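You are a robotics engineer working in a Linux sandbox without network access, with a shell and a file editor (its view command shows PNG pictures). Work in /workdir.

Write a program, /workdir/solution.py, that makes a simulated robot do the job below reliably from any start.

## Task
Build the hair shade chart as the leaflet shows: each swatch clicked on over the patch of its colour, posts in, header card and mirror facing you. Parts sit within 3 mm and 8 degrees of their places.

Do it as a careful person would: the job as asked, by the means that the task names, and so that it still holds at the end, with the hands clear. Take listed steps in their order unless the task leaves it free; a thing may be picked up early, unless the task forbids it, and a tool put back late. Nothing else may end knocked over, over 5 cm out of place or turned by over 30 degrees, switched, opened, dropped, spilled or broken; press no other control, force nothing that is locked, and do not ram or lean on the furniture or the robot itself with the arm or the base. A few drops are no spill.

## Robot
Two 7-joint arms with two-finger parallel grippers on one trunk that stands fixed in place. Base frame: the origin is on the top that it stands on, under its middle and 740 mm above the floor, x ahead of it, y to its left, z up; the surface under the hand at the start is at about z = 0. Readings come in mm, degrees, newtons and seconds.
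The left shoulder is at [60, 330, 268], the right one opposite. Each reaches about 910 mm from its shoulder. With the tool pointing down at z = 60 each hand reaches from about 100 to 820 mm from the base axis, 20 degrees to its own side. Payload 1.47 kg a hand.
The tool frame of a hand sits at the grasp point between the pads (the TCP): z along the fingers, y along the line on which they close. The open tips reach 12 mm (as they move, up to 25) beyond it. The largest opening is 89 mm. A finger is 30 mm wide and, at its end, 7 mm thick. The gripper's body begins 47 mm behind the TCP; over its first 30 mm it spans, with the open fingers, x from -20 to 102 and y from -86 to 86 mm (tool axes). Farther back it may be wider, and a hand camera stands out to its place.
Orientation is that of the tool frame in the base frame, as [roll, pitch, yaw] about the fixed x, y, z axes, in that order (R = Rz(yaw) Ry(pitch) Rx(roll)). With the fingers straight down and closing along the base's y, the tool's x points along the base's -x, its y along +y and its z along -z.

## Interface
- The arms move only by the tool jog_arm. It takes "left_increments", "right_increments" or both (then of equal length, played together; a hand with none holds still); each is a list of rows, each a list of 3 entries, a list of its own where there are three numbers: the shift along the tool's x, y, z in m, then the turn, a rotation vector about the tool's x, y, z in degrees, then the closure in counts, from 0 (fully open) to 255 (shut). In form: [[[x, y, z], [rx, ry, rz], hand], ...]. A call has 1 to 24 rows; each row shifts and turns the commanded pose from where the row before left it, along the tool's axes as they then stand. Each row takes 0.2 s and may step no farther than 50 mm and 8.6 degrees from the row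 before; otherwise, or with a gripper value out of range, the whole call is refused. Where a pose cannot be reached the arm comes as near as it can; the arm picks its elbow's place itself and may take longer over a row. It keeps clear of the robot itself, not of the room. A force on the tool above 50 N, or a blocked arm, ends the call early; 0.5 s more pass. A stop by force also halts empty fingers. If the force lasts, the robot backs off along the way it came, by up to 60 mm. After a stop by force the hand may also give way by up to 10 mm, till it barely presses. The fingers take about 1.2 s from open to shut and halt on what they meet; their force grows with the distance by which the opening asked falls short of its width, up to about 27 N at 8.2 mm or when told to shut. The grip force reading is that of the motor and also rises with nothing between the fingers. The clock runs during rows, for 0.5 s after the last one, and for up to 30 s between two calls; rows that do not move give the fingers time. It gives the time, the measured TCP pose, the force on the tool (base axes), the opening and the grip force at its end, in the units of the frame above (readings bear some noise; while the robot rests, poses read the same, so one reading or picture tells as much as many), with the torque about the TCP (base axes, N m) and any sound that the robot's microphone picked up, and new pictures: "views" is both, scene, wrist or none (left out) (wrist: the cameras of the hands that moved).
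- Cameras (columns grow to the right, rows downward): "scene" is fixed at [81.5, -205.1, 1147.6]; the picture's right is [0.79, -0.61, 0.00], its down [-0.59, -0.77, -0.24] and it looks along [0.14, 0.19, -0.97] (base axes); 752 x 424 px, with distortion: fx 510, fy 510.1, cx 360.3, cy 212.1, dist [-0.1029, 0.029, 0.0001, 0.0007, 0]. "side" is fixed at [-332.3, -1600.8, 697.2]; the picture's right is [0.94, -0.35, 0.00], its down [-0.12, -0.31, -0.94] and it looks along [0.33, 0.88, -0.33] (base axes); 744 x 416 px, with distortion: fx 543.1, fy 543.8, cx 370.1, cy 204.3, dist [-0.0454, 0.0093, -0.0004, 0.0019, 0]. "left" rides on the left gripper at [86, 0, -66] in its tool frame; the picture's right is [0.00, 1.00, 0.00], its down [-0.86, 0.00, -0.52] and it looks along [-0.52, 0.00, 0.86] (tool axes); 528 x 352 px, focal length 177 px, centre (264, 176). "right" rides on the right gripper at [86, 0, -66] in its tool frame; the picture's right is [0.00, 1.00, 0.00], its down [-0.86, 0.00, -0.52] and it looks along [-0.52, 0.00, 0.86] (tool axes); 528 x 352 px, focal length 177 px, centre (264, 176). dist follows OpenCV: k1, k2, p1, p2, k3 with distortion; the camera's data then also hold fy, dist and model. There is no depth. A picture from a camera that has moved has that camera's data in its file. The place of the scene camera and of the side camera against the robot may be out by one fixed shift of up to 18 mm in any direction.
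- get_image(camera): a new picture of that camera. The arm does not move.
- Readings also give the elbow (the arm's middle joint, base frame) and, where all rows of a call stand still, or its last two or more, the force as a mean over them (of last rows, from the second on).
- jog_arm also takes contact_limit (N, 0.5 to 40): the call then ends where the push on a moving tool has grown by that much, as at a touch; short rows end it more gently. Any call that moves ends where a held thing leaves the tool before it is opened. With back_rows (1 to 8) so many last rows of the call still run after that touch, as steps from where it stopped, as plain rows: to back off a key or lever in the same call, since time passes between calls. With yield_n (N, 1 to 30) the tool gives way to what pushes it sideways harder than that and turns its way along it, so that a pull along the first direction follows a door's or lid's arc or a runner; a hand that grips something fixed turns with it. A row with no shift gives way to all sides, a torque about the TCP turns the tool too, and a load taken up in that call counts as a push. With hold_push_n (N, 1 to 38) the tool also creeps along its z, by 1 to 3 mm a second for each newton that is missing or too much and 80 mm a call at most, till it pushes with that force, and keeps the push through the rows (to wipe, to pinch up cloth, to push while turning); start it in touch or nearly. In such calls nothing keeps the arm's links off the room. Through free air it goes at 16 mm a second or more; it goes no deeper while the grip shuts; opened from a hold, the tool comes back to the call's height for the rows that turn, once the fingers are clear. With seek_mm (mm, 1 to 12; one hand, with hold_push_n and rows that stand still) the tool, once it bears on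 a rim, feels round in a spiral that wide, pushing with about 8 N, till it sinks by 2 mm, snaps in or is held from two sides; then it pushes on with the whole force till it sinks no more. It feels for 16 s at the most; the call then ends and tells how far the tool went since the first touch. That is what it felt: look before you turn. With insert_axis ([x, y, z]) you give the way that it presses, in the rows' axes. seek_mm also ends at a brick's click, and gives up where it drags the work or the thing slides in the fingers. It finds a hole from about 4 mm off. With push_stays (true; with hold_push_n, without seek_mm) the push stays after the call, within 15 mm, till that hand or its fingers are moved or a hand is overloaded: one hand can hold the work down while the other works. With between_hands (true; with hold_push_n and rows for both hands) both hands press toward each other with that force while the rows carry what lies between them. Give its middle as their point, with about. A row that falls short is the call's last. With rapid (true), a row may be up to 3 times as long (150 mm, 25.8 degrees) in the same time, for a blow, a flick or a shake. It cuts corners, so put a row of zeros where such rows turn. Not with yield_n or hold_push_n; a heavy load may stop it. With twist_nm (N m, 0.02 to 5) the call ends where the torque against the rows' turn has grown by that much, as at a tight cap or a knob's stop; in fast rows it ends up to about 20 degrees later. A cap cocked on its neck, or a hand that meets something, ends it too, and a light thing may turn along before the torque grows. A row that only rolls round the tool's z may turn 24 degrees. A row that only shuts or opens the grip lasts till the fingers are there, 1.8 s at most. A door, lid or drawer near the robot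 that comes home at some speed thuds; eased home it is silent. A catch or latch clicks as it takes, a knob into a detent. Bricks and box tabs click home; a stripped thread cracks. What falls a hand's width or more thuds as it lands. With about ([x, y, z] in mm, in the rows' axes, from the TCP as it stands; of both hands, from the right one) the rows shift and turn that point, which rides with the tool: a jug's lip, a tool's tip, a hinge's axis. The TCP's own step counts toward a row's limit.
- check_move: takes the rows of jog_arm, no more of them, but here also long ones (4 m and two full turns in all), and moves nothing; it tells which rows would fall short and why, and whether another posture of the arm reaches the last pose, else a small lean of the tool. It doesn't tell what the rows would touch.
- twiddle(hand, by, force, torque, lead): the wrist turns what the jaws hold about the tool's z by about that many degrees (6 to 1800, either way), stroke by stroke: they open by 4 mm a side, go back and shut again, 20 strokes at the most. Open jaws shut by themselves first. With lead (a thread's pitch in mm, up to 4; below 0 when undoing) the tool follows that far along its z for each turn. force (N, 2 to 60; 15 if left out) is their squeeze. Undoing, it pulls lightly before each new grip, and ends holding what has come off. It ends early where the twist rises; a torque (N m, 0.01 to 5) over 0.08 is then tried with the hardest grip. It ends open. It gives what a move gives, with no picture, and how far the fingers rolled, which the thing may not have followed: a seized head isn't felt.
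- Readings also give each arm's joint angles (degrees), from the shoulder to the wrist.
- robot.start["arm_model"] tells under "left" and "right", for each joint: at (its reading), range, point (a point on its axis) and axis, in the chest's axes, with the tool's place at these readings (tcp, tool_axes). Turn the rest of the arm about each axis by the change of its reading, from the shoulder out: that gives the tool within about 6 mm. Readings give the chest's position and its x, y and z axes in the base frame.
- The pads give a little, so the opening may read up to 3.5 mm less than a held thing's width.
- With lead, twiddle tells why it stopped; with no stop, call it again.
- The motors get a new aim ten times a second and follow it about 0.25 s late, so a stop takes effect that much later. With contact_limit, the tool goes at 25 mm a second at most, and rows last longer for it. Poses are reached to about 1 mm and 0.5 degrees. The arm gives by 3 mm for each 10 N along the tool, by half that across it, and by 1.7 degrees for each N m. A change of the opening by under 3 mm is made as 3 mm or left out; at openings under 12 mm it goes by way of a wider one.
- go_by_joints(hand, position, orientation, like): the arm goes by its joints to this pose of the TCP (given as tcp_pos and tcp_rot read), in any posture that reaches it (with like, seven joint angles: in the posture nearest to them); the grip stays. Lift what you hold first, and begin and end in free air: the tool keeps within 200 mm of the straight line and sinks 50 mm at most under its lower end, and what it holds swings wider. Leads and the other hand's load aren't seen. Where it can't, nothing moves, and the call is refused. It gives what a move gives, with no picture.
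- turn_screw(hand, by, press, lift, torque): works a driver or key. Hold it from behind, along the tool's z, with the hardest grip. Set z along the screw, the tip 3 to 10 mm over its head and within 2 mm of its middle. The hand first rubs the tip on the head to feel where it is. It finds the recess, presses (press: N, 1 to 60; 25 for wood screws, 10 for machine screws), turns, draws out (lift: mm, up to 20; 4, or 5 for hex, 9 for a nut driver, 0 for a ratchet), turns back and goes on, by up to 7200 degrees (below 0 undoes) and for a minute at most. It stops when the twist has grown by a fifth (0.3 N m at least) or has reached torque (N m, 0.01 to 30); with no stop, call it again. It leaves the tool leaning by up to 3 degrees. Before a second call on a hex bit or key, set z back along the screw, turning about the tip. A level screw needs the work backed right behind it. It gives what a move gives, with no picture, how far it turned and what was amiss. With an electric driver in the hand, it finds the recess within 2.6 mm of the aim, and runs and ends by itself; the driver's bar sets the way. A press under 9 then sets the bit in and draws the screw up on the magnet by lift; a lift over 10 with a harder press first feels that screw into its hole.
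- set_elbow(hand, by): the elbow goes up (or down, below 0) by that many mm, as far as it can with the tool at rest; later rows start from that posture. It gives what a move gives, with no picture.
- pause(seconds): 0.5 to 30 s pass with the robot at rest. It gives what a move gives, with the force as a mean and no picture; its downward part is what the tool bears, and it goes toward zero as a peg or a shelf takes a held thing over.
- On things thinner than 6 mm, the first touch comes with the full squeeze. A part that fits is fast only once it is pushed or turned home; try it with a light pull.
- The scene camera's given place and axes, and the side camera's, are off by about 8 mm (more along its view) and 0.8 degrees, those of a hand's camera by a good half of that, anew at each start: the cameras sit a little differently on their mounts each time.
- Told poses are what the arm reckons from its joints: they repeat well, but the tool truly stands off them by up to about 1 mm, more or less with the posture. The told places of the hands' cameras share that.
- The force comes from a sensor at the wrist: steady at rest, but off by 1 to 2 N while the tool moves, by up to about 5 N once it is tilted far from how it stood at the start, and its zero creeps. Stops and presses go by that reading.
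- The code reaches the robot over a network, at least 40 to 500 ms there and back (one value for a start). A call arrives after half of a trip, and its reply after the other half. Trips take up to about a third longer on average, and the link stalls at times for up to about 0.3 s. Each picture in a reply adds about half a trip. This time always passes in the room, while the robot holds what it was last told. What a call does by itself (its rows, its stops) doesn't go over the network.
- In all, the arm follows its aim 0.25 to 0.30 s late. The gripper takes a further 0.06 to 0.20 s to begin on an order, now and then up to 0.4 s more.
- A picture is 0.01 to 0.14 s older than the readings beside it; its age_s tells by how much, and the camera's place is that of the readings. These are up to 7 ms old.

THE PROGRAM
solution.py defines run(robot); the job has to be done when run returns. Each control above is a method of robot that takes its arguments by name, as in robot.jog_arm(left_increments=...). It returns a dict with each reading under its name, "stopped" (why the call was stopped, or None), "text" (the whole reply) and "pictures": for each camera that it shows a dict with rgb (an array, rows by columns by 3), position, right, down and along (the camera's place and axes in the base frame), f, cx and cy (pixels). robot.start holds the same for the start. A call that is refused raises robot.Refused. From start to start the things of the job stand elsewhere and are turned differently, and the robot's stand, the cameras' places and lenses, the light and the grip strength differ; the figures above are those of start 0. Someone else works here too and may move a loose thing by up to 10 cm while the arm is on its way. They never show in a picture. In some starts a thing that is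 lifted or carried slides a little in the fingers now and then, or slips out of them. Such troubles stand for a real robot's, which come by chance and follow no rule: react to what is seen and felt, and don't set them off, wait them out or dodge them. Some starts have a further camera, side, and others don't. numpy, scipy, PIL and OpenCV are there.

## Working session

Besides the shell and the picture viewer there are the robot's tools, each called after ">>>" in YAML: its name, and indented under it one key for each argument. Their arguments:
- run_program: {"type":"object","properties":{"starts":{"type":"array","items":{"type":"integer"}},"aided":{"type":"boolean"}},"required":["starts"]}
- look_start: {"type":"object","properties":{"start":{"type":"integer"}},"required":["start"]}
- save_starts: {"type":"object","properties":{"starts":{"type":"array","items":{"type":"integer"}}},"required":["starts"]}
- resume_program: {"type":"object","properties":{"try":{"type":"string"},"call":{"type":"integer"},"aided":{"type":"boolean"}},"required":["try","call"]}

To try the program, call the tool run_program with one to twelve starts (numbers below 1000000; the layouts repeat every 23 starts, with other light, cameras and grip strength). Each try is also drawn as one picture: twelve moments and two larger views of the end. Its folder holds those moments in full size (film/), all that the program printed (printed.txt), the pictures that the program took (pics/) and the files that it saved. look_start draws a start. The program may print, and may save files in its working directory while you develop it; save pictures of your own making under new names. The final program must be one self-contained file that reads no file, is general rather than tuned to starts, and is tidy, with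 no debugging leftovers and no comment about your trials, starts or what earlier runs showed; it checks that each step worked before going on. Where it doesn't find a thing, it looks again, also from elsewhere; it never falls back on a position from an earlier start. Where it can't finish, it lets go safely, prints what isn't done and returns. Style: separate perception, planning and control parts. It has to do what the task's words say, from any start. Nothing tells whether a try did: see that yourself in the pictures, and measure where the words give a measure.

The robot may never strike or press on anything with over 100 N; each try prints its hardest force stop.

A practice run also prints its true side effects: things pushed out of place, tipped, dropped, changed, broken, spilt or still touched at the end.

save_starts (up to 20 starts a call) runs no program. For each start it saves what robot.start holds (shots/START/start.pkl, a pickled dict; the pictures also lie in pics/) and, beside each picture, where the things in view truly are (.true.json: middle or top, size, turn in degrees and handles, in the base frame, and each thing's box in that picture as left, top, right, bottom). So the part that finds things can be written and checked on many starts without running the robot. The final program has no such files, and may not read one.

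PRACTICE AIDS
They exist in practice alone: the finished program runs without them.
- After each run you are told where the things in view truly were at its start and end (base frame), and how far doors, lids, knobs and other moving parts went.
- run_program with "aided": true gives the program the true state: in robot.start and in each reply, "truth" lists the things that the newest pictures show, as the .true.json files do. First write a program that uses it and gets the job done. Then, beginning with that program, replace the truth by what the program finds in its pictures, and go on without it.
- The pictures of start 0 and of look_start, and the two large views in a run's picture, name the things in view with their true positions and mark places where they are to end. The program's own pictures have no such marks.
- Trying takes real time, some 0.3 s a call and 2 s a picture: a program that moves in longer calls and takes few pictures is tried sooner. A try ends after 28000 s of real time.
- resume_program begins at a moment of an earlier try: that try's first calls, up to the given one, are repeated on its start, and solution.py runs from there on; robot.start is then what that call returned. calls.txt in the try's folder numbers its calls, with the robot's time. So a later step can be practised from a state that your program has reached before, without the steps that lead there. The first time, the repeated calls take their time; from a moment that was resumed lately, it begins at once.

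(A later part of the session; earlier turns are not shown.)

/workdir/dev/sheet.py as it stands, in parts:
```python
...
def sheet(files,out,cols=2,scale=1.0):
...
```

```bash
cd /workdir && cat src/a_head.py && cat dev/ex.py && cat dev/ex2.py
```

```text
"""Assemble the hair shade chart with a two-armed robot.

The order is the leaflet's: back row of swatches, front row, the two posts, the
header card, the mirror.  The file has five parts: geometry, shapes, perception,
planning and control, with the job itself at the end.

Lengths are in mm and angles in degrees.  A pose is a 4 x 4 matrix.  The frames
of the board and of its parts have x to the right, y to the back and z up, with
the origin on the underside.
"""
import itertools
from dataclasses import dataclass, field

import cv2
import numpy as np
from scipy.optimize import linear_sum_assignment
from scipy.spatial import ConvexHull
from scipy.spatial.transform import Rotation

# =============================================================================
# Geometry
# =============================================================================


def shift(x=0.0, y=0.0, z=0.0):
    pose = np.eye(4)
    pose[:3, 3] = x, y, z
    return pose


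def twist(step):
    """The pose for a shift (first three) and a rotation vector (last three)."""
    pose = shift(*step[:3])
    pose[:3, :3] = cv2.Rodrigues(np.radians(np.array(step[3:], float)))[0]
    return pose


def untwist(pose):
    return np.r_[pose[:3, 3], Rotation.from_matrix(pose[:3, :3]).as_rotvec(degrees=True)]


def turn(x=0.0, y=0.0, z=0.0):
    return twist([0, 0, 0, x, y, z])


def flat(x, y, yaw):
    return twist([x, y, 0, 0, 0, yaw])


def inverse(pose):
    back = np.eye(4)
    back[:3, :3] = pose[:3, :3].T
    back[:3, 3] = -pose[:3, :3].T @ pose[:3, 3]
    return back


def carry(pose, points):
    return np.asarray(points, float) @ pose[:3, :3].T + pose[:3, 3]


def heading(pose):
    return np.degrees(np.arctan2(pose[1, 0], pose[0, 0]))


def apart(first, second):
    """Distance and angle between two poses."""
    step = untwist(inverse(first) @ second)
    return np.linalg.norm(step[:3]), np.linalg.norm(step[3:])


def unit(vectors):
    return vectors / (np.linalg.norm(vectors, axis=-1, keepdims=True) + 1e-12)


def grid(*axes):
    """All combinations of the axes' values, one in each row."""
    return np.stack(np.meshgrid(*axes, indexing='ij'), -1).reshape(-1, len(axes)).astype(float)


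def block(xs, ys, zs):
    """Corners of a box; a single number stands for a size about zero."""
    return grid(*[(-side / 2, side / 2) if np.isscalar(side) else side for side in (xs, ys, zs)])


class Piece:
    """A convex body of one paint.

    Its edges show in a picture as 'outline' (against the background only), as
    'creases' (wherever they face the camera), as 'top' (those of the upper
    face only) or not at all (None).
    """

    def __init__(self, corners, paint, shows='outline'):
        self.corners, self.paint, self.shows = np.asarray(corners, float), paint, shows
        hull = ConvexHull(self.corners)
        self.planes = hull.equations[np.unique(hull.equations.round(5) + 0.0, axis=0, return_index=True)[1]]
        self.edges = []
        for face, neighbours in enumerate(hull.neighbors):
            for opposite, other in enumerate(neighbours):
                normals = hull.equations[[face, other], :3]
                if face < other and normals[0] @ normals[1] < 0.9999:
                    self.edges.append((self.corners[np.delete(hull.simplices[face], opposite)], normals))

    def entry(self, origin, rays):
        """How far along each ray it enters the piece; infinite for a miss."""
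        slope = rays @ self.planes[:, :3].T
        reach = -(self.planes[:, :3] @ origin + self.planes[:, 3]) / np.where(slope == 0, 1e-12, slope)
        enters = np.where(slope < 0, reach, 0).max(-1)
        leaves = np.where(slope >= 0, reach, np.inf).min(-1)
        return np.where(enters < leaves, enters, np.inf)

    def gap(self, points):
        """A lower bound of the distance of points from the piece."""
        return (points @ self.planes[:, :3].T + self.planes[:, 3]).max(-1)


class Solid:
    """A rigid shape made of convex pieces, with sample points along its edges."""

    def __init__(self, pieces, spacing=2.0):
        self.pieces = pieces
        self.corners = np.concatenate([piece.corners for piece in pieces])
        self.paints = sorted({piece.paint for piece in pieces})
        self.middle = (self.corners.min(0) + self.corners.max(0)) / 2
        self.radius = np.linalg.norm(self.corners - self.middle, axis=1).max()
        samples = []
        for piece in pieces:
            for (start, end), normals in piece.edges if piece.shows else ():
                length = np.linalg.norm(end - start)
                if length < 2 or (piece.shows == 'top' and normals[:, 2].max() < 0.99):
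                    continue
                count = max(1, int(length / spacing) - 1)
                for share in np.arange(1, count + 1) / (count + 1):
                    samples.append(np.r_[start + share * (end - start), (end - start) / length,
                                         normals.ravel(), piece.shows == 'outline'])
        self.samples = np.array(samples).reshape(-1, 13)

    def cast(self, origin, rays):
        """Depth and paint number of the first hit of each ray."""
        depths = np.stack([piece.entry(origin, rays) for piece in self.pieces])
        paints = np.array([self.paints.index(piece.paint) for piece in self.pieces])
        return depths.min(0), paints[depths.argmin(0)]

    def seen_edges(self, eye):
        """Points and directions of the edges that show from a place in the solid's frame."""
        points, along = self.samples[:, :3], self.samples[:, 3:6]
        first, second, outline = self.samples[:, 6:9], self.samples[:, 9:12], self.samples[:, 12] > 0
        sight = unit(eye - points)
        front = np.stack([(first * sight).sum(1), (second * sight).sum(1)])
        shown = (front.max(0) > 0.05) & (~outline | (front.min(0) < 0))
        points, along, outline = points[shown], along[shown], outline[shown]
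        beside = points + np.where(outline, 1.0, 0.2)[:, None] * unit(first + second)[shown]
        depth = self.cast(eye, beside - eye)[0]
        free = np.where(outline, np.isinf(depth), depth > 0.995)
        return points[free], along[free]
import numpy as np, pickle, cv2
from scipy.spatial.transform import Rotation as Rot

def down(yaw):
    """tool down; yaw 0 => camera on the -x side, fingers closing along y"""
    return Rot.from_euler('z', yaw, degrees=True).as_matrix() @ np.diag([-1., 1., -1.])

class Arm:
    def __init__(s, robot, side, st):
        s.r, s.side, s.st = robot, side, st
        s.grip = 0
    def pose(s):
        d = s.st['last']
        return np.array(d[s.side+'_tcp_pos'], float), Rot.from_euler('xyz', d[s.side+'_tcp_rot'], degrees=True).as_matrix()
    def rows(s, p, R, step=45., turn=8.):
        p0, R0 = s.pose()
        rv = Rot.from_matrix(R0.T @ R).as_rotvec(degrees=True)
        n = int(max(1, np.ceil(np.linalg.norm(p-p0)/step), np.ceil(np.linalg.norm(rv)/turn)))
        out = []
        for k in range(n):
            Rk = R0 @ Rot.from_rotvec(rv*k/n, degrees=True).as_matrix()
            out.append([(Rk.T @ (p-p0)/n/1000).tolist(), (rv/n).tolist(), int(s.grip)])
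        return out
    def jog(s, rows, **kw):
        d = s.r.jog_arm(**{s.side+'_increments': rows}, **kw)
        s.st['last'] = d
        return d
    def move(s, p, R=None, step=45., **kw):
        p = np.array(p, float)
        if R is None: R = s.pose()[1]
        rows = s.rows(p, R, step)
        while len(rows) > 24:
            s.jog(rows[:24]); rows = rows[24:]
        d = s.jog(rows, **kw)
        q, Q = s.pose()
        print(s.side, 'move', p.round(1), 'err', (q-p).round(1), Rot.from_matrix(Q@R.T).as_rotvec(degrees=True).round(1), 'F', d[s.side+'_force'], d['stopped'], d[s.side+'_joint angles'])
        return d
    def set_grip(s, g, **kw):
        s.grip = g
        return s.jog([[[0,0,0],[0,0,0],int(g)]], **kw)
import numpy as np
from scipy.spatial.transform import Rotation as Rot
class Kin:
    def __init__(s,start,side):
        m=start['arm_model'][side]; C=np.array(start['chest axes']).T; o=np.array(start['chest position'])
        s.p=np.array(m['point'])@C.T+o; s.a=np.array(m['axis'])@C.T; s.a/=np.linalg.norm(s.a,axis=1)[:,None]
        s.q0=np.array(m['at']); s.lim=np.array(m['range'])
        s.T0=np.eye(4); s.T0[:3,3]=C@m['tcp']+o; s.T0[:3,:3]=C@np.array(m['tool_axes']).T
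    def fk(s,q):
        T=np.eye(4); Ts=[]
        for i in range(7):
            M=np.eye(4); M[:3,:3]=Rot.from_rotvec(s.a[i]*(q[i]-s.q0[i]),degrees=True).as_matrix(); M[:3,3]=s.p[i]-M[:3,:3]@s.p[i]
            T=T@M; Ts.append(T)
        P=np.array([t[:3,:3]@p+t[:3,3] for t,p in zip(Ts,s.p)]); A=np.array([t[:3,:3]@a for t,a in zip(Ts,s.a)])
        return T@s.T0,P,A
    def jac(s,q):
        T,P,A=s.fk(q); return T,np.vstack([np.cross(A,T[:3,3]-P).T,A.T*200])
    def ik(s,p,R,q,rest=None):
        q=np.array(q,float)
        for _ in range(60):
            T,J=s.jac(q); e=np.r_[p-T[:3,3],Rot.from_matrix(R@T[:3,:3].T).as_rotvec()*200]
            Ji=J.T@np.linalg.inv(J@J.T+25*np.eye(6)); d=np.degrees(Ji@e)
            if rest is not None: d+=(np.eye(7)-Ji@J)@(np.array([0,0,-q[2]*.8,0,0,0,0]))
            q=np.clip(q+d*min(1,20/np.abs(d).max()),s.lim[:,0]+3,s.lim[:,1]-3)
            if np.abs(d).max()<.01: break
        return q,np.linalg.norm(e)
np.set_printoptions(suppress=True,precision=1,linewidth=200)
def tool(yaw,tilt=0,roll=0):
    return Rot.from_euler('z', yaw, degrees=True).as_matrix() @ Rot.from_euler('y', -tilt, degrees=True).as_matrix() @ down(0) @ Rot.from_euler('z', roll, degrees=True).as_matrix()
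def goto(A,p,R,quiet=False):
    p=np.array(p,float); K=Kin(A.r.start,A.side); best=None
    sg=np.sign(K.fk(np.zeros(7))[2][0][2]); w=p-R[:,2]*247-K.p[0]
    for j7 in(-120,0,120):
        q,e=K.ik(p,R,[sg*np.degrees(np.arctan2(w[1],w[0])),0,0,120,0,60,j7],rest=True)
        c=e+abs(q[2])*.02+abs(q[4])*.01
        if best is None or c<best[0]: best=(c,q,e)
    t=A.st['last']['clock']
    try: d=A.r.go_by_joints(hand=A.side,position=p.tolist(),orientation=Rot.from_matrix(R).as_euler('xyz',degrees=True).tolist(),like=best[1].tolist())
    except A.r.Refused as e: print('REFUSED',p,best[1],e); return False
    A.st['last']=d
    if not quiet: print(A.side,'goto',p,best[1],round(best[2],1),'->',d[A.side+'_joint angles'],'err',A.pose()[0]-p,'dt',round(d['clock']-t,1),d['stopped'])
    return True
def camat(A,cam,R,quiet=True):
    if goto(A,np.array(cam)-R@np.array([86,0,-66.]),R,quiet): A.r.get_image(camera=A.side)
def view(A, target, yaw, back, z, tilt=0):
    camat(A,[target[0]-back*np.cos(np.radians(yaw)), target[1]-back*np.sin(np.radians(yaw)), z],tool(yaw,tilt))
"""Assemble the hair shade chart with a two-armed robot.

The order is the leaflet's: back row of swatches, front row, the two posts, the
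header card, the mirror.  The file has five parts: geometry, shapes, perception,
planning and control, with the job itself at the end.

Lengths are in mm and angles in degrees.  A pose is a 4 x 4 matrix.  The frames
of the board and of its parts have x to the right, y to the back and z up, with
the origin on the underside.
"""
import itertools
from dataclasses import dataclass, field

import cv2
import numpy as np
from scipy.optimize import linear_sum_assignment
from scipy.spatial import ConvexHull
from scipy.spatial.transform import Rotation

# =============================================================================
# Geometry
# =============================================================================


def shift(x=0.0, y=0.0, z=0.0):
    pose = np.eye(4)
    pose[:3, 3] = x, y, z
    return pose


def twist(step):
    """The pose for a shift (first three) and a rotation vector (last three)."""
    pose = shift(*step[:3])
    pose[:3, :3] = cv2.Rodrigues(np.radians(np.array(step[3:], float)))[0]
    return pose


def untwist(pose):
    return np.r_[pose[:3, 3], Rotation.from_matrix(pose[:3, :3]).as_rotvec(degrees=True)]


def turn(x=0.0, y=0.0, z=0.0):
    return twist([0, 0, 0, x, y, z])


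def flat(x, y, yaw):
    return twist([x, y, 0, 0, 0, yaw])


def inverse(pose):
    back = np.eye(4)
    back[:3, :3] = pose[:3, :3].T
    back[:3, 3] = -pose[:3, :3].T @ pose[:3, 3]
    return back


def carry(pose, points):
    return np.asarray(points, float) @ pose[:3, :3].T + pose[:3, 3]


def heading(pose):
    return np.degrees(np.arctan2(pose[1, 0], pose[0, 0]))


def apart(first, second):
    """Distance and angle between two poses."""
    step = untwist(inverse(first) @ second)
    return np.linalg.norm(step[:3]), np.linalg.norm(step[3:])


def unit(vectors):
    return vectors / (np.linalg.norm(vectors, axis=-1, keepdims=True) + 1e-12)


def grid(*axes):
    """All combinations of the axes' values, one in each row."""
    return np.stack(np.meshgrid(*axes, indexing='ij'), -1).reshape(-1, len(axes)).astype(float)


def block(xs, ys, zs):
    """Corners of a box; a single number stands for a size about zero."""
    return grid(*[(-side / 2, side / 2) if np.isscalar(side) else side for side in (xs, ys, zs)])


class Piece:
    """A convex body of one paint.

    Its edges show in a picture as 'outline' (against the background only), as
    'creases' (wherever they face the camera), as 'top' (those of the upper
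    face only) or not at all (None).
    """

    def __init__(self, corners, paint, shows='outline'):
        self.corners, self.paint, self.shows = np.asarray(corners, float), paint, shows
        hull = ConvexHull(self.corners)
        self.planes = hull.equations[np.unique(hull.equations.round(5) + 0.0, axis=0, return_index=True)[1]]
        self.edges = []
        for face, neighbours in enumerate(hull.neighbors):
            for opposite, other in enumerate(neighbours):
                normals = hull.equations[[face, other], :3]
                if face < other and normals[0] @ normals[1] < 0.9999:
                    self.edges.append((self.corners[np.delete(hull.simplices[face], opposite)], normals))

    def entry(self, origin, rays):
        """How far along each ray it enters the piece; infinite for a miss."""
        slope = rays @ self.planes[:, :3].T
        reach = -(self.planes[:, :3] @ origin + self.planes[:, 3]) / np.where(slope == 0, 1e-12, slope)
        enters = np.where(slope < 0, reach, 0).max(-1)
        leaves = np.where(slope >= 0, reach, np.inf).min(-1)
        return np.where(enters < leaves, enters, np.inf)

    def gap(self, points):
        """A lower bound of the distance of points from the piece."""
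        return (points @ self.planes[:, :3].T + self.planes[:, 3]).max(-1)


class Solid:
    """A rigid shape made of convex pieces, with sample points along its edges."""

    def __init__(self, pieces, spacing=2.0):
        self.pieces = pieces
        self.corners = np.concatenate([piece.corners for piece in pieces])
        self.paints = sorted({piece.paint for piece in pieces})
        self.middle = (self.corners.min(0) + self.corners.max(0)) / 2
        self.radius = np.linalg.norm(self.corners - self.middle, axis=1).max()
        samples = []
        for piece in pieces:
            for (start, end), normals in piece.edges if piece.shows else ():
                length = np.linalg.norm(end - start)
                if length < 2 or (piece.shows == 'top' and normals[:, 2].max() < 0.99):
                    continue
                count = max(1, int(length / spacing) - 1)
                for share in np.arange(1, count + 1) / (count + 1):
                    samples.append(np.r_[start + share * (end - start), (end - start) / length,
                                         normals.ravel(), piece.shows == 'outline'])
        self.samples = np.array(samples).reshape(-1, 13)

    def cast(self, origin, rays):
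        """Depth and paint number of the first hit of each ray."""
        depths = np.stack([piece.entry(origin, rays) for piece in self.pieces])
        paints = np.array([self.paints.index(piece.paint) for piece in self.pieces])
        return depths.min(0), paints[depths.argmin(0)]

    def seen_edges(self, eye):
        """Points and directions of the edges that show from a place in the solid's frame."""
        points, along = self.samples[:, :3], self.samples[:, 3:6]
        first, second, outline = self.samples[:, 6:9], self.samples[:, 9:12], self.samples[:, 12] > 0
        sight = unit(eye - points)
        front = np.stack([(first * sight).sum(1), (second * sight).sum(1)])
        shown = (front.max(0) > 0.05) & (~outline | (front.min(0) < 0))
        points, along, outline = points[shown], along[shown], outline[shown]
        beside = points + np.where(outline, 1.0, 0.2)[:, None] * unit(first + second)[shown]
        depth = self.cast(eye, beside - eye)[0]
        free = np.where(outline, np.isinf(depth), depth > 0.995)
        return points[free], along[free]
import numpy as np, pickle, cv2
from scipy.spatial.transform import Rotation as Rot

def down(yaw):
    """tool down; yaw 0 => camera on the -x side, fingers closing along y"""
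    return Rot.from_euler('z', yaw, degrees=True).as_matrix() @ np.diag([-1., 1., -1.])

class Arm:
    def __init__(s, robot, side, st):
        s.r, s.side, s.st = robot, side, st
        s.grip = 0
    def pose(s):
        d = s.st['last']
        return np.array(d[s.side+'_tcp_pos'], float), Rot.from_euler('xyz', d[s.side+'_tcp_rot'], degrees=True).as_matrix()
    def rows(s, p, R, step=45., turn=8.):
        p0, R0 = s.pose()
        rv = Rot.from_matrix(R0.T @ R).as_rotvec(degrees=True)
        n = int(max(1, np.ceil(np.linalg.norm(p-p0)/step), np.ceil(np.linalg.norm(rv)/turn)))
        out = []
        for k in range(n):
            Rk = R0 @ Rot.from_rotvec(rv*k/n, degrees=True).as_matrix()
            out.append([(Rk.T @ (p-p0)/n/1000).tolist(), (rv/n).tolist(), int(s.grip)])
        return out
    def jog(s, rows, **kw):
        d = s.r.jog_arm(**{s.side+'_increments': rows}, **kw)
        s.st['last'] = d
        return d
    def move(s, p, R=None, step=45., **kw):
        p = np.array(p, float)
        if R is None: R = s.pose()[1]
        rows = s.rows(p, R, step)
        while len(rows) > 24:
            s.jog(rows[:24]); rows = rows[24:]
        d = s.jog(rows, **kw)
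        q, Q = s.pose()
        print(s.side, 'move', p.round(1), 'err', (q-p).round(1), Rot.from_matrix(Q@R.T).as_rotvec(degrees=True).round(1), 'F', d[s.side+'_force'], d['stopped'], d[s.side+'_joint angles'])
        return d
    def set_grip(s, g, **kw):
        s.grip = g
        return s.jog([[[0,0,0],[0,0,0],int(g)]], **kw)
import numpy as np
from scipy.spatial.transform import Rotation as Rot
class Kin:
    def __init__(s,start,side):
        m=start['arm_model'][side]; C=np.array(start['chest axes']).T; o=np.array(start['chest position'])
        s.p=np.array(m['point'])@C.T+o; s.a=np.array(m['axis'])@C.T; s.a/=np.linalg.norm(s.a,axis=1)[:,None]
        s.q0=np.array(m['at']); s.lim=np.array(m['range'])
        s.T0=np.eye(4); s.T0[:3,3]=C@m['tcp']+o; s.T0[:3,:3]=C@np.array(m['tool_axes']).T
    def fk(s,q):
        T=np.eye(4); Ts=[]
        for i in range(7):
            M=np.eye(4); M[:3,:3]=Rot.from_rotvec(s.a[i]*(q[i]-s.q0[i]),degrees=True).as_matrix(); M[:3,3]=s.p[i]-M[:3,:3]@s.p[i]
            T=T@M; Ts.append(T)
        P=np.array([t[:3,:3]@p+t[:3,3] for t,p in zip(Ts,s.p)]); A=np.array([t[:3,:3]@a for t,a in zip(Ts,s.a)])
        return T@s.T0,P,A
    def jac(s,q):
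        T,P,A=s.fk(q); return T,np.vstack([np.cross(A,T[:3,3]-P).T,A.T*200])
    def ik(s,p,R,q,rest=None):
        q=np.array(q,float)
        for _ in range(60):
            T,J=s.jac(q); e=np.r_[p-T[:3,3],Rot.from_matrix(R@T[:3,:3].T).as_rotvec()*200]
            Ji=J.T@np.linalg.inv(J@J.T+25*np.eye(6)); d=np.degrees(Ji@e)
            if rest is not None: d+=(np.eye(7)-Ji@J)@(np.array([0,0,-q[2]*.8,0,0,0,0]))
            q=np.clip(q+d*min(1,20/np.abs(d).max()),s.lim[:,0]+3,s.lim[:,1]-3)
            if np.abs(d).max()<.01: break
        return q,np.linalg.norm(e)
np.set_printoptions(suppress=True,precision=1,linewidth=200)
def tool(yaw,tilt=0,roll=0):
    return Rot.from_euler('z', yaw, degrees=True).as_matrix() @ Rot.from_euler('y', -tilt, degrees=True).as_matrix() @ down(0) @ Rot.from_euler('z', roll, degrees=True).as_matrix()
def goto(A,p,R,quiet=False):
    p=np.array(p,float); K=Kin(A.r.start,A.side); best=None
    sg=np.sign(K.fk(np.zeros(7))[2][0][2]); w=p-R[:,2]*247-K.p[0]
    for j7 in(-120,0,120):
        q,e=K.ik(p,R,[sg*np.degrees(np.arctan2(w[1],w[0])),0,0,120,0,60,j7],rest=True)
        c=e+abs(q[2])*.02+abs(q[4])*.01
        if best is None or c<best[0]: best=(c,q,e)
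    t=A.st['last']['clock']
    try: d=A.r.go_by_joints(hand=A.side,position=p.tolist(),orientation=Rot.from_matrix(R).as_euler('xyz',degrees=True).tolist(),like=best[1].tolist())
    except A.r.Refused as e: print('REFUSED',p,best[1],e); return False
    A.st['last']=d
    if not quiet: print(A.side,'goto',p,best[1],round(best[2],1),'->',d[A.side+'_joint angles'],'err',A.pose()[0]-p,'dt',round(d['clock']-t,1),d['stopped'])
    return True
def camat(A,cam,R,quiet=True):
    if goto(A,np.array(cam)-R@np.array([86,0,-66.]),R,quiet): A.r.get_image(camera=A.side)
def view(A, target, yaw, back, z, tilt=0):
    camat(A,[target[0]-back*np.cos(np.radians(yaw)), target[1]-back*np.sin(np.radians(yaw)), z],tool(yaw,tilt))
import io,contextlib,re
def q(f,*a,**k):
    with contextlib.redirect_stdout(io.StringIO()): return f(*a,**k)
def rep(tag,A,d=None):
    d=d or A.st['last']; s=A.side
    extra={k:v for k,v in d.items() if not re.match('left_|right_|chest|clock|pictures|text|stopped',k)}
    print(tag,d[s+'_tcp_pos'],'F',d[s+'_force'],'T',d[s+'_wrist_torque'],'w',d[s+'_gripper_width'],d[s+'_grip_force'],(d['stopped'] or '')[:150],extra or '')
def to(A,T,n=1,**k):
    for _ in range(n): d=q(A.move,T[:3,3],T[:3,:3],**k)
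    return d
def G(yaw,x,y,z,lean=0): return shift(x,y,z)@turn(x=-lean)@turn(z=yaw)@np.diag([-1.,1,-1,1])
def job(A,part,goal,g,opening,release,lift,push):
    pick=part@g; place=goal@g
    h=shift(z=200-pick[2,3])@pick; goto(A,h[:3,3],h[:3,:3],True); A.set_grip(opening,views='wrist')
    to(A,shift(z=40)@pick,2,views='wrist'); to(A,pick,2,step=8,views='wrist'); rep('at',A)
    A.set_grip(255,views='wrist'); rep('shut',A)
    to(A,shift(z=200-pick[2,3])@pick,views='wrist'); rep('up',A)
    h=shift(z=210-place[2,3])@place; goto(A,h[:3,3],h[:3,:3],True)
    t=shift(z=lift)@place
    for i in range(3): to(A,t); print('  err',untwist(inverse(t)@Tm(A)))
    A.r.get_image(camera=A.side); print('goal z',place[2,3])
    to(A,shift(z=-3)@place,step=3,contact_limit=3); rep('touch',A)
    ax=(A.pose()[1].T@[0,0,-1]).tolist()
    for f in push:
        A.jog([[[0,0,0],[0,0,0],255]]*8,hold_push_n=f,insert_axis=ax); rep(f'push{f}',A)
    A.set_grip(release,views='wrist'); rep('open',A)
    to(A,shift(z=200-place[2,3])@place,views='wrist')
def Tm(A):
    T=np.eye(4); T[:3,3],T[:3,:3]=A.pose(); return T
```

```bash
cd /workdir && ls runs/008_start0 runs/008_start0/pics runs/008_start0/film; tail -20 solution.py; cat dev/ba.py; cat dev/geo.py dev/sheet.py
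```

```text
runs/008_start0:
calls.txt
film
film.png
pics
printed.txt
solution.py

runs/008_start0/film:
00_0s.png
01_20s.png
02_36s.png
03_58s.png
04_69s.png
05_89s.png
06_102s.png
07_123s.png
08_139s.png
09_165s.png
10_185s.png
11_216s.png

runs/008_start0/pics:
000_left.json
000_left.png
000_right.json
000_right.png
000_scene.json
000_scene.png
000_side.json
000_side.png
005_left.json
005_left.png
006_left.json
006_left.png
007_left.json
007_left.png
008_left.json
008_left.png
010_left.json
010_left.png
011_left.json
011_left.png
012_left.json
012_left.png
018_left.json
018_left.png
027_left.json
027_left.png
029_left.json
029_left.png
034_right.json
034_right.png
035_right.json
035_right.png
036_right.json
036_right.png
037_right.json
037_right.png
039_right.json
039_right.png
040_right.json
040_right.png
041_right.json
041_right.png
047_right.json
047_right.png
056_right.json
056_right.png
058_right.json
058_right.png
060_right.json
060_right.png
062_right.json
062_right.png
063_right.json
063_right.png
064_right.json
064_right.png
065_right.json
065_right.png
066_right.json
066_right.png
068_right.json
068_right.png
074_right.json
074_right.png
083_right.json
083_right.png
084_right.json
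084_right.png
088_left.json
088_left.png
089_left.json
089_left.png
090_left.json
090_left.png
091_left.json
091_left.png
093_left.json
093_left.png
094_left.json
094_left.png
095_left.json
095_left.png
101_left.json
101_left.png
108_left.json
108_left.png
109_left.json
109_left.png
113_right.json
113_right.png
114_right.json
114_right.png
115_right.json
115_right.png
116_right.json
116_right.png
118_right.json
118_right.png
119_right.json
119_right.png
120_right.json
120_right.png
126_right.json
126_right.png
134_right.json
134_right.png
135_right.json
135_right.png
    for f in push:
        A.jog([[[0,0,0],[0,0,0],255]]*8,hold_push_n=f,insert_axis=ax); rep(f'push{f}',A)
    A.set_grip(release,views='wrist'); rep('open',A)
    to(A,shift(z=200-place[2,3])@place,views='wrist')
def Tm(A):
    T=np.eye(4); T[:3,3],T[:3,:3]=A.pose(); return T
def run(robot):
    st = {'last': robot.start}
    L = Arm(robot, 'left', st); Rr = Arm(robot, 'right', st)
    BL=flat(335.9,-10.3,-90.09)@shift(z=18); BR=flat(337.07,-9.34,-90.01)@shift(z=18)
    goto(Rr,[330,-450,300],tool(0),True)
    job(L,flat(393.8,191.9,-135.5),BL@shift(8,-54),G(90,0,0,28.5),140,160,14,(5,10,15,20,28))
    goto(L,[330,450,300],tool(0),True)
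    job(Rr,flat(461,-349.3,-124.3),BR@shift(-112,100,-12),G(0,0,0,99),140,180,18,(5,10,15,20,28))
    job(Rr,flat(225,-215,-11),BR@shift(112,100,-12),G(0,0,0,99),140,180,18,(5,10,15,20,28))
    goto(Rr,[330,-450,300],tool(0),True)
    job(L,flat(465.1,310.9,-90)@shift(z=4),BL@shift(0,100,12),G(0,0,0,85),160,190,90,(5,10,15))
    goto(L,[330,450,300],tool(0),True)
    job(Rr,flat(591.6,-293.6,21.5),BR@shift(113.3,-27,-12),shift(0,9.7,67)@turn(x=-28)@G(180,0,0,24),160,190,18,(5,10,15,20,28))
    goto(Rr,[330,-450,300],tool(0),True)
import numpy as np, cv2, json
from scipy.optimize import least_squares
from scipy.spatial.transform import Rotation as Rot
from geo import load
def T6(v):
    T=np.eye(4); T[:3,:3]=Rot.from_rotvec(v[3:],degrees=True).as_matrix(); T[:3,3]=v[:3]; return T
def Tz(x,y,z,yaw): return T6([x,y,z,0,0,yaw])
def camT(c):
    T=np.eye(4); R=np.stack([c['right'],c['down'],c['along']],1); u,_,vt=np.linalg.svd(R); T[:3,:3]=u@vt; T[:3,3]=c['position']; return T
def pr(c,T,P):
    d=(P-T[:3,3])@T[:3,:3]
    return np.stack([c['cx']-.5+c['f']*d[...,0]/d[...,2],c['cy']-.5+c['f']*d[...,1]/d[...,2]],-1)
def rect_edges(cx,cy,z,w,h):
    c=np.array([[cx-w/2,cy-h/2,z],[cx+w/2,cy-h/2,z],[cx+w/2,cy+h/2,z],[cx-w/2,cy+h/2,z]])
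    return [(c[i],c[(i+1)%4]) for i in range(4)]
def samples(edges,counts):
    P=[];D=[]
    for (a,b),n in zip(edges,counts):
        t=(np.arange(n)+1)/(n+1); a=np.array(a,float); b=np.array(b,float)
        P.append(a+(b-a)*t[:,None]); D.append(np.tile((b-a)/np.linalg.norm(b-a),(n,1)))
    return np.concatenate(P),np.concatenate(D)
def fingermask(c):
    m=np.zeros((352,528),np.uint8)
    cv2.fillPoly(m,[np.array([[20,352],[176,208],[198,208],[206,250],[180,320],[348,320],[322,250],[330,208],[352,208],[508,352]])],1)
    return m
def measure(c,T,P,D,r,minc=6,mask=True):
    uv=pr(c,T,P); t=pr(c,T,P+D*.5)-uv; t/=np.linalg.norm(t,axis=1)[:,None]+1e-9; n=np.stack([-t[:,1],t[:,0]],1)
    s=np.arange(-r-1.5,r+1.51,.25)
    img=c['rgb'].astype(np.float32); prof=0
    for k in(-1,0,1):
        q=(uv[:,None]+n[:,None]*s[None,:,None]+t[:,None]*k*.8).astype(np.float32)
        prof=prof+cv2.remap(img,q[...,0],q[...,1],cv2.INTER_CUBIC)/3
    g=np.linalg.norm(prof[:,6:]-prof[:,:-6],axis=2); s=s[3:-3]
    pk=(g[:,1:-1]>=g[:,2:])&(g[:,1:-1]>g[:,:-2])
    sc=g[:,1:-1]*pk*np.exp(-.5*(s[1:-1]/r)**2*2)
    k=sc.argmax(1)+1; i=np.arange(len(k))
    a,b,cc=g[i,k-1],g[i,k],g[i,k+1]; off=s[k]+.25*.5*(a-cc)/(a-2*b+cc-1e-9)
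    ok=(sc.max(1)>minc)&(uv[:,0]>r+3)&(uv[:,0]<524-r)&(uv[:,1]>r+3)&(uv[:,1]<348-r)&(((P-T[:3,3])@T[:3,2])>20)
    if mask: ok&=fingermask(c)[np.clip(uv[:,1],0,351).astype(int),np.clip(uv[:,0],0,527).astype(int)]==0
    return uv+n*off[:,None],n,ok
def solve(views,model,par,free,radii=(6,4,2.5,1.5,1.2,1.2),vis=None,mask=True,minc=6):
    """model(par)->(edges in base frame); views: list of (c,mountprefix)"""
    edges=model(par); counts=[max(2,int(np.linalg.norm(np.subtract(b,a))/3)) for a,b in edges]
    def cam(c,m,p): return camT(c)@T6([p[m+k] for k in('x','y','z','a','b','c')])
    for r in radii:
        P,D=samples(model(par),counts); ms=[]
        for c,m in views:
            T=cam(c,m,par); q,n,ok=measure(c,T,P,D,r,minc,mask)
            if vis is not None: ok&=vis(par,T[:3,3],P)
            ms.append((q[ok],n[ok],ok))
        def res(x):
            p=dict(par); p.update(zip(free,x)); P,_=samples(model(p),counts)
            return np.concatenate([((pr(c,cam(c,m,p),P[ok])-q)*n).sum(1) for (c,m),(q,n,ok) in zip(views,ms)]+[(x-x0)*.02])
        x0=np.array([par[k] for k in free],float)
        s=least_squares(res,x0,loss='cauchy',f_scale=max(.25,r/5),max_nfev=12)
        par=dict(par); par.update(zip(free,s.x))
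    e=res(s.x); print('n',len(e),'mad',np.median(np.abs(e)).round(3)); k=0; out=[]
    for (q,n,ok) in ms: out.append(np.median(np.abs(e[k:k+len(q)])).round(2) if len(q) else 0); k+=len(q)
    print('per view',np.array(out))
    print({k:round(float(par[k]),2) for k in free})
    return par,[(c,cam(c,m,par),P,ok) for (c,m),(q,n,ok) in zip(views,ms)]
def draw(c,T,P,ok,S=3,crop=True,gamma=.7):
    im=cv2.resize(((c['rgb'][:,:,::-1]/255.)**gamma*255).astype(np.uint8),None,fx=S,fy=S,interpolation=cv2.INTER_CUBIC)
    uv=(pr(c,T,P)+.5)*S
    for (u,v),o in zip(uv,ok):
        if o: cv2.circle(im,(int(u),int(v)),1,(0,255,0),-1)
    if crop and ok.any():
        lo=np.maximum(uv[ok].min(0)-30,0).astype(int); hi=(uv[ok].max(0)+30).astype(int); im=im[lo[1]:hi[1],lo[0]:hi[0]]
    return im
import numpy as np, json, cv2
def load(path):
    c=json.load(open(path.replace('.png','.json')))
    for k in('position','right','down','along'): c[k]=np.array(c[k],float)
    c['rgb']=cv2.imread(path)[:,:,::-1].copy()
    return c
def ray(c,u,v):
    return c['along']+c['right']*(u-c['cx'])/c['f']+c['down']*(v-c['cy'])/c['f']
def onz(c,u,v,z):
    r=ray(c,u,v); return c['position']+r*(z-c['position'][2])/r[2]
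def proj(c,P):
    d=np.asarray(P,float)-c['position']
    w=d@c['along']; x=d@c['right']/w; y=d@c['down']/w
    if 'dist' in c:
        k1,k2,p1,p2,k3=c['dist']; r2=x*x+y*y; g=1+k1*r2+k2*r2*r2+k3*r2**3
        x,y=x*g+2*p1*x*y+p2*(r2+2*x*x),y*g+p1*(r2+2*y*y)+2*p2*x*y
    return np.stack([c['cx']+c['f']*x,c['cy']+c.get('fy',c['f'])*y],-1)
def rect(c,o,ex,ey,w,h,res):
    xs=(np.arange(int(w*res))+.5)/res; ys=(np.arange(int(h*res))+.5)/res
    P=np.asarray(o,float)+xs[None,:,None]*np.asarray(ex,float)+ys[:,None,None]*np.asarray(ey,float)
    uv=proj(c,P).astype(np.float32)
    return cv2.remap(c['rgb'][:,:,::-1],uv[...,0]-.5,uv[...,1]-.5,cv2.INTER_CUBIC)
import sys,cv2,numpy as np
def sheet(files,out,cols=2,scale=1.0):
    ims=[]
    for f in files:
        im=cv2.imread(f) if isinstance(f,str) else f
        if scale!=1: im=cv2.resize(im,None,fx=scale,fy=scale,interpolation=cv2.INTER_CUBIC if scale>1 else cv2.INTER_AREA)
        if isinstance(f,str): cv2.putText(im,f[-32:],(3,12),0,0.4,(0,255,255),1)
        ims.append(im)
    h=max(i.shape[0] for i in ims); w=max(i.shape[1] for i in ims)
    rows=(len(ims)+cols-1)//cols
    S=np.zeros((rows*h,cols*w,3),np.uint8)
    for k,im in enumerate(ims):
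        S[k//cols*h:k//cols*h+im.shape[0],k%cols*w:k%cols*w+im.shape[1]]=im
    cv2.imwrite(out,S)
if __name__=='__main__':
    sheet(sys.argv[4:],sys.argv[1],int(sys.argv[2]),float(sys.argv[3]))
```

View /workdir/start0/pics/000_scene.png

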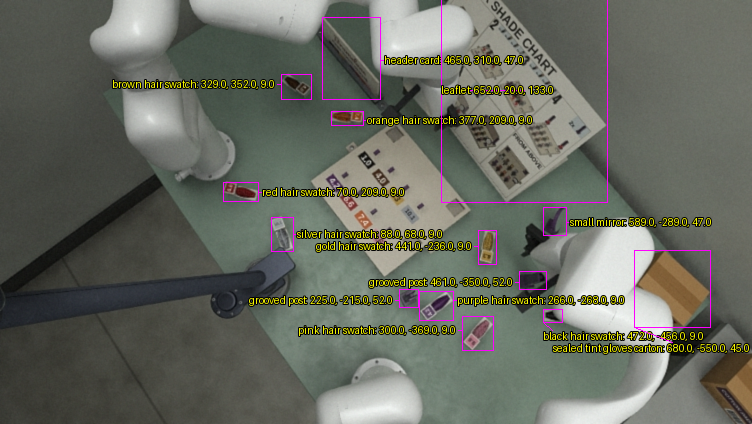

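```bash
cd /workdir && P=runs/008_start0/pics; python dev/sheet.py v/a.png 3 1.0 $P/010_left.png $P/018_left.png $P/027_left.png $P/047_right.png $P/058_right.png $P/074_right.png $P/084_right.png $P/101_left.png $P/108_left.png $P/109_left.png $P/126_right.png $P/135_right.png
```

```text
(no output)
```

View /workdir/v/a.png

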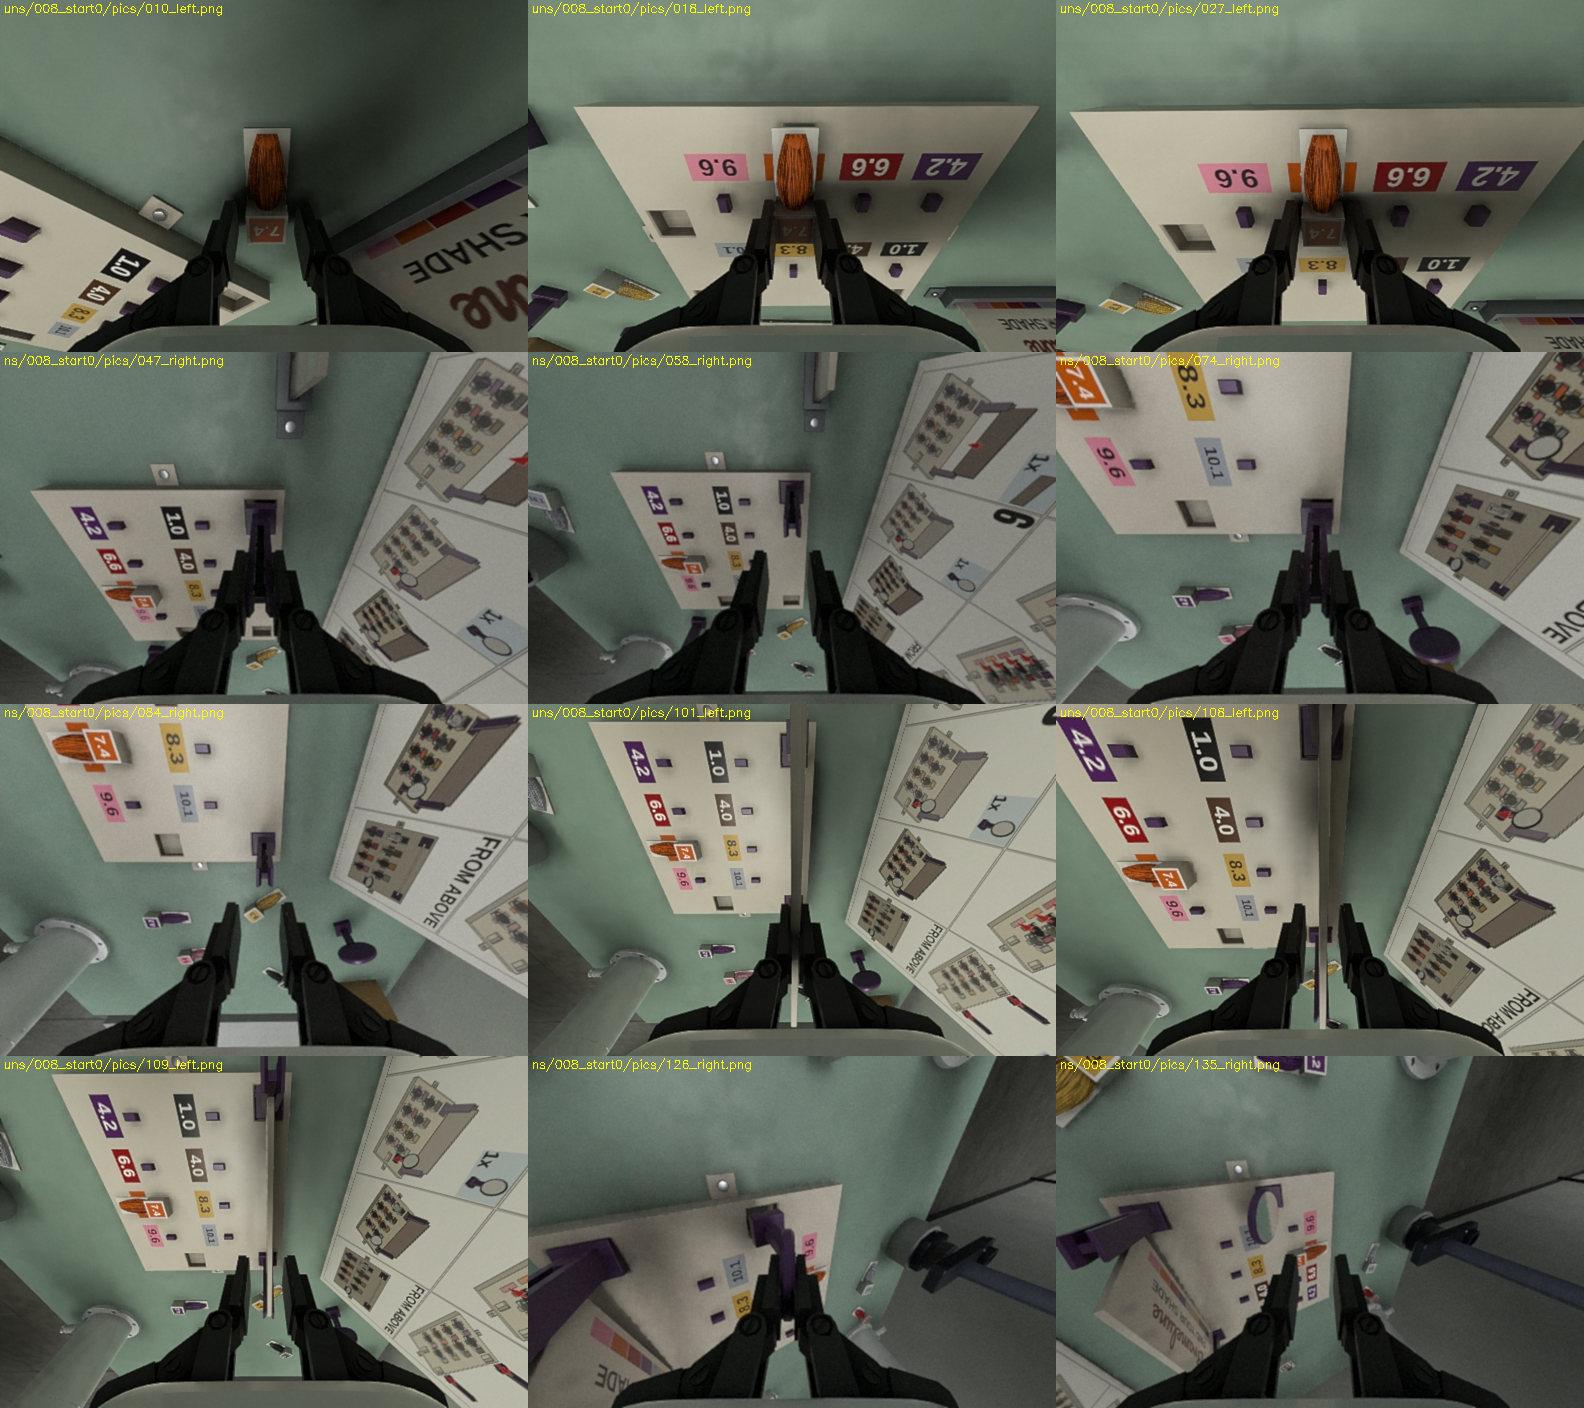

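View /workdir/runs/008_start0/film.png

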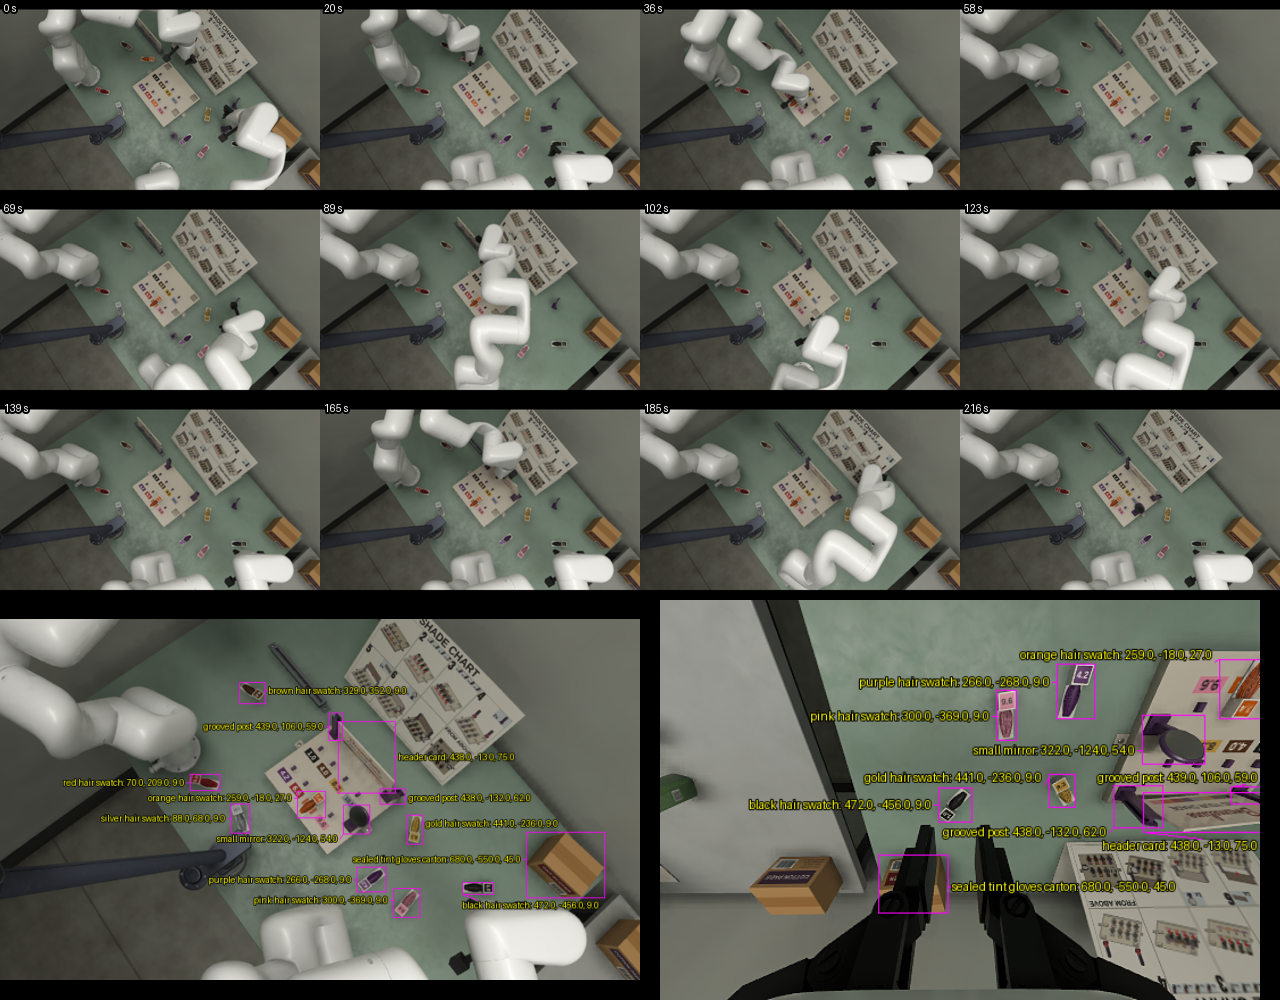

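```bash
cd /workdir && cat > /tmp/z.py <<'E'
import sys,cv2,numpy as np
sys.path.insert(0,'dev')
from sheet import sheet
P='runs/008_start0/pics/'
def c(n,x0,y0,w,h,s=4,g=.55):
    im=cv2.imread(P+n+'.png')[y0:y0+h,x0:x0+w]
    return cv2.resize(((im/255.)**g*255).astype(np.uint8),None,fx=s,fy=s,interpolation=cv2.INTER_CUBIC)
sheet([c('047_right',200,120,130,150),c('056_right',200,120,130,150),c('058_right',200,90,130,150),c('084_right',200,90,130,150),c('134_right',0,110,130,150),c('135_right',0,110,130,150)],'v/a.png',3)
E
python /tmp/z.py
```

```text
(no output)
```

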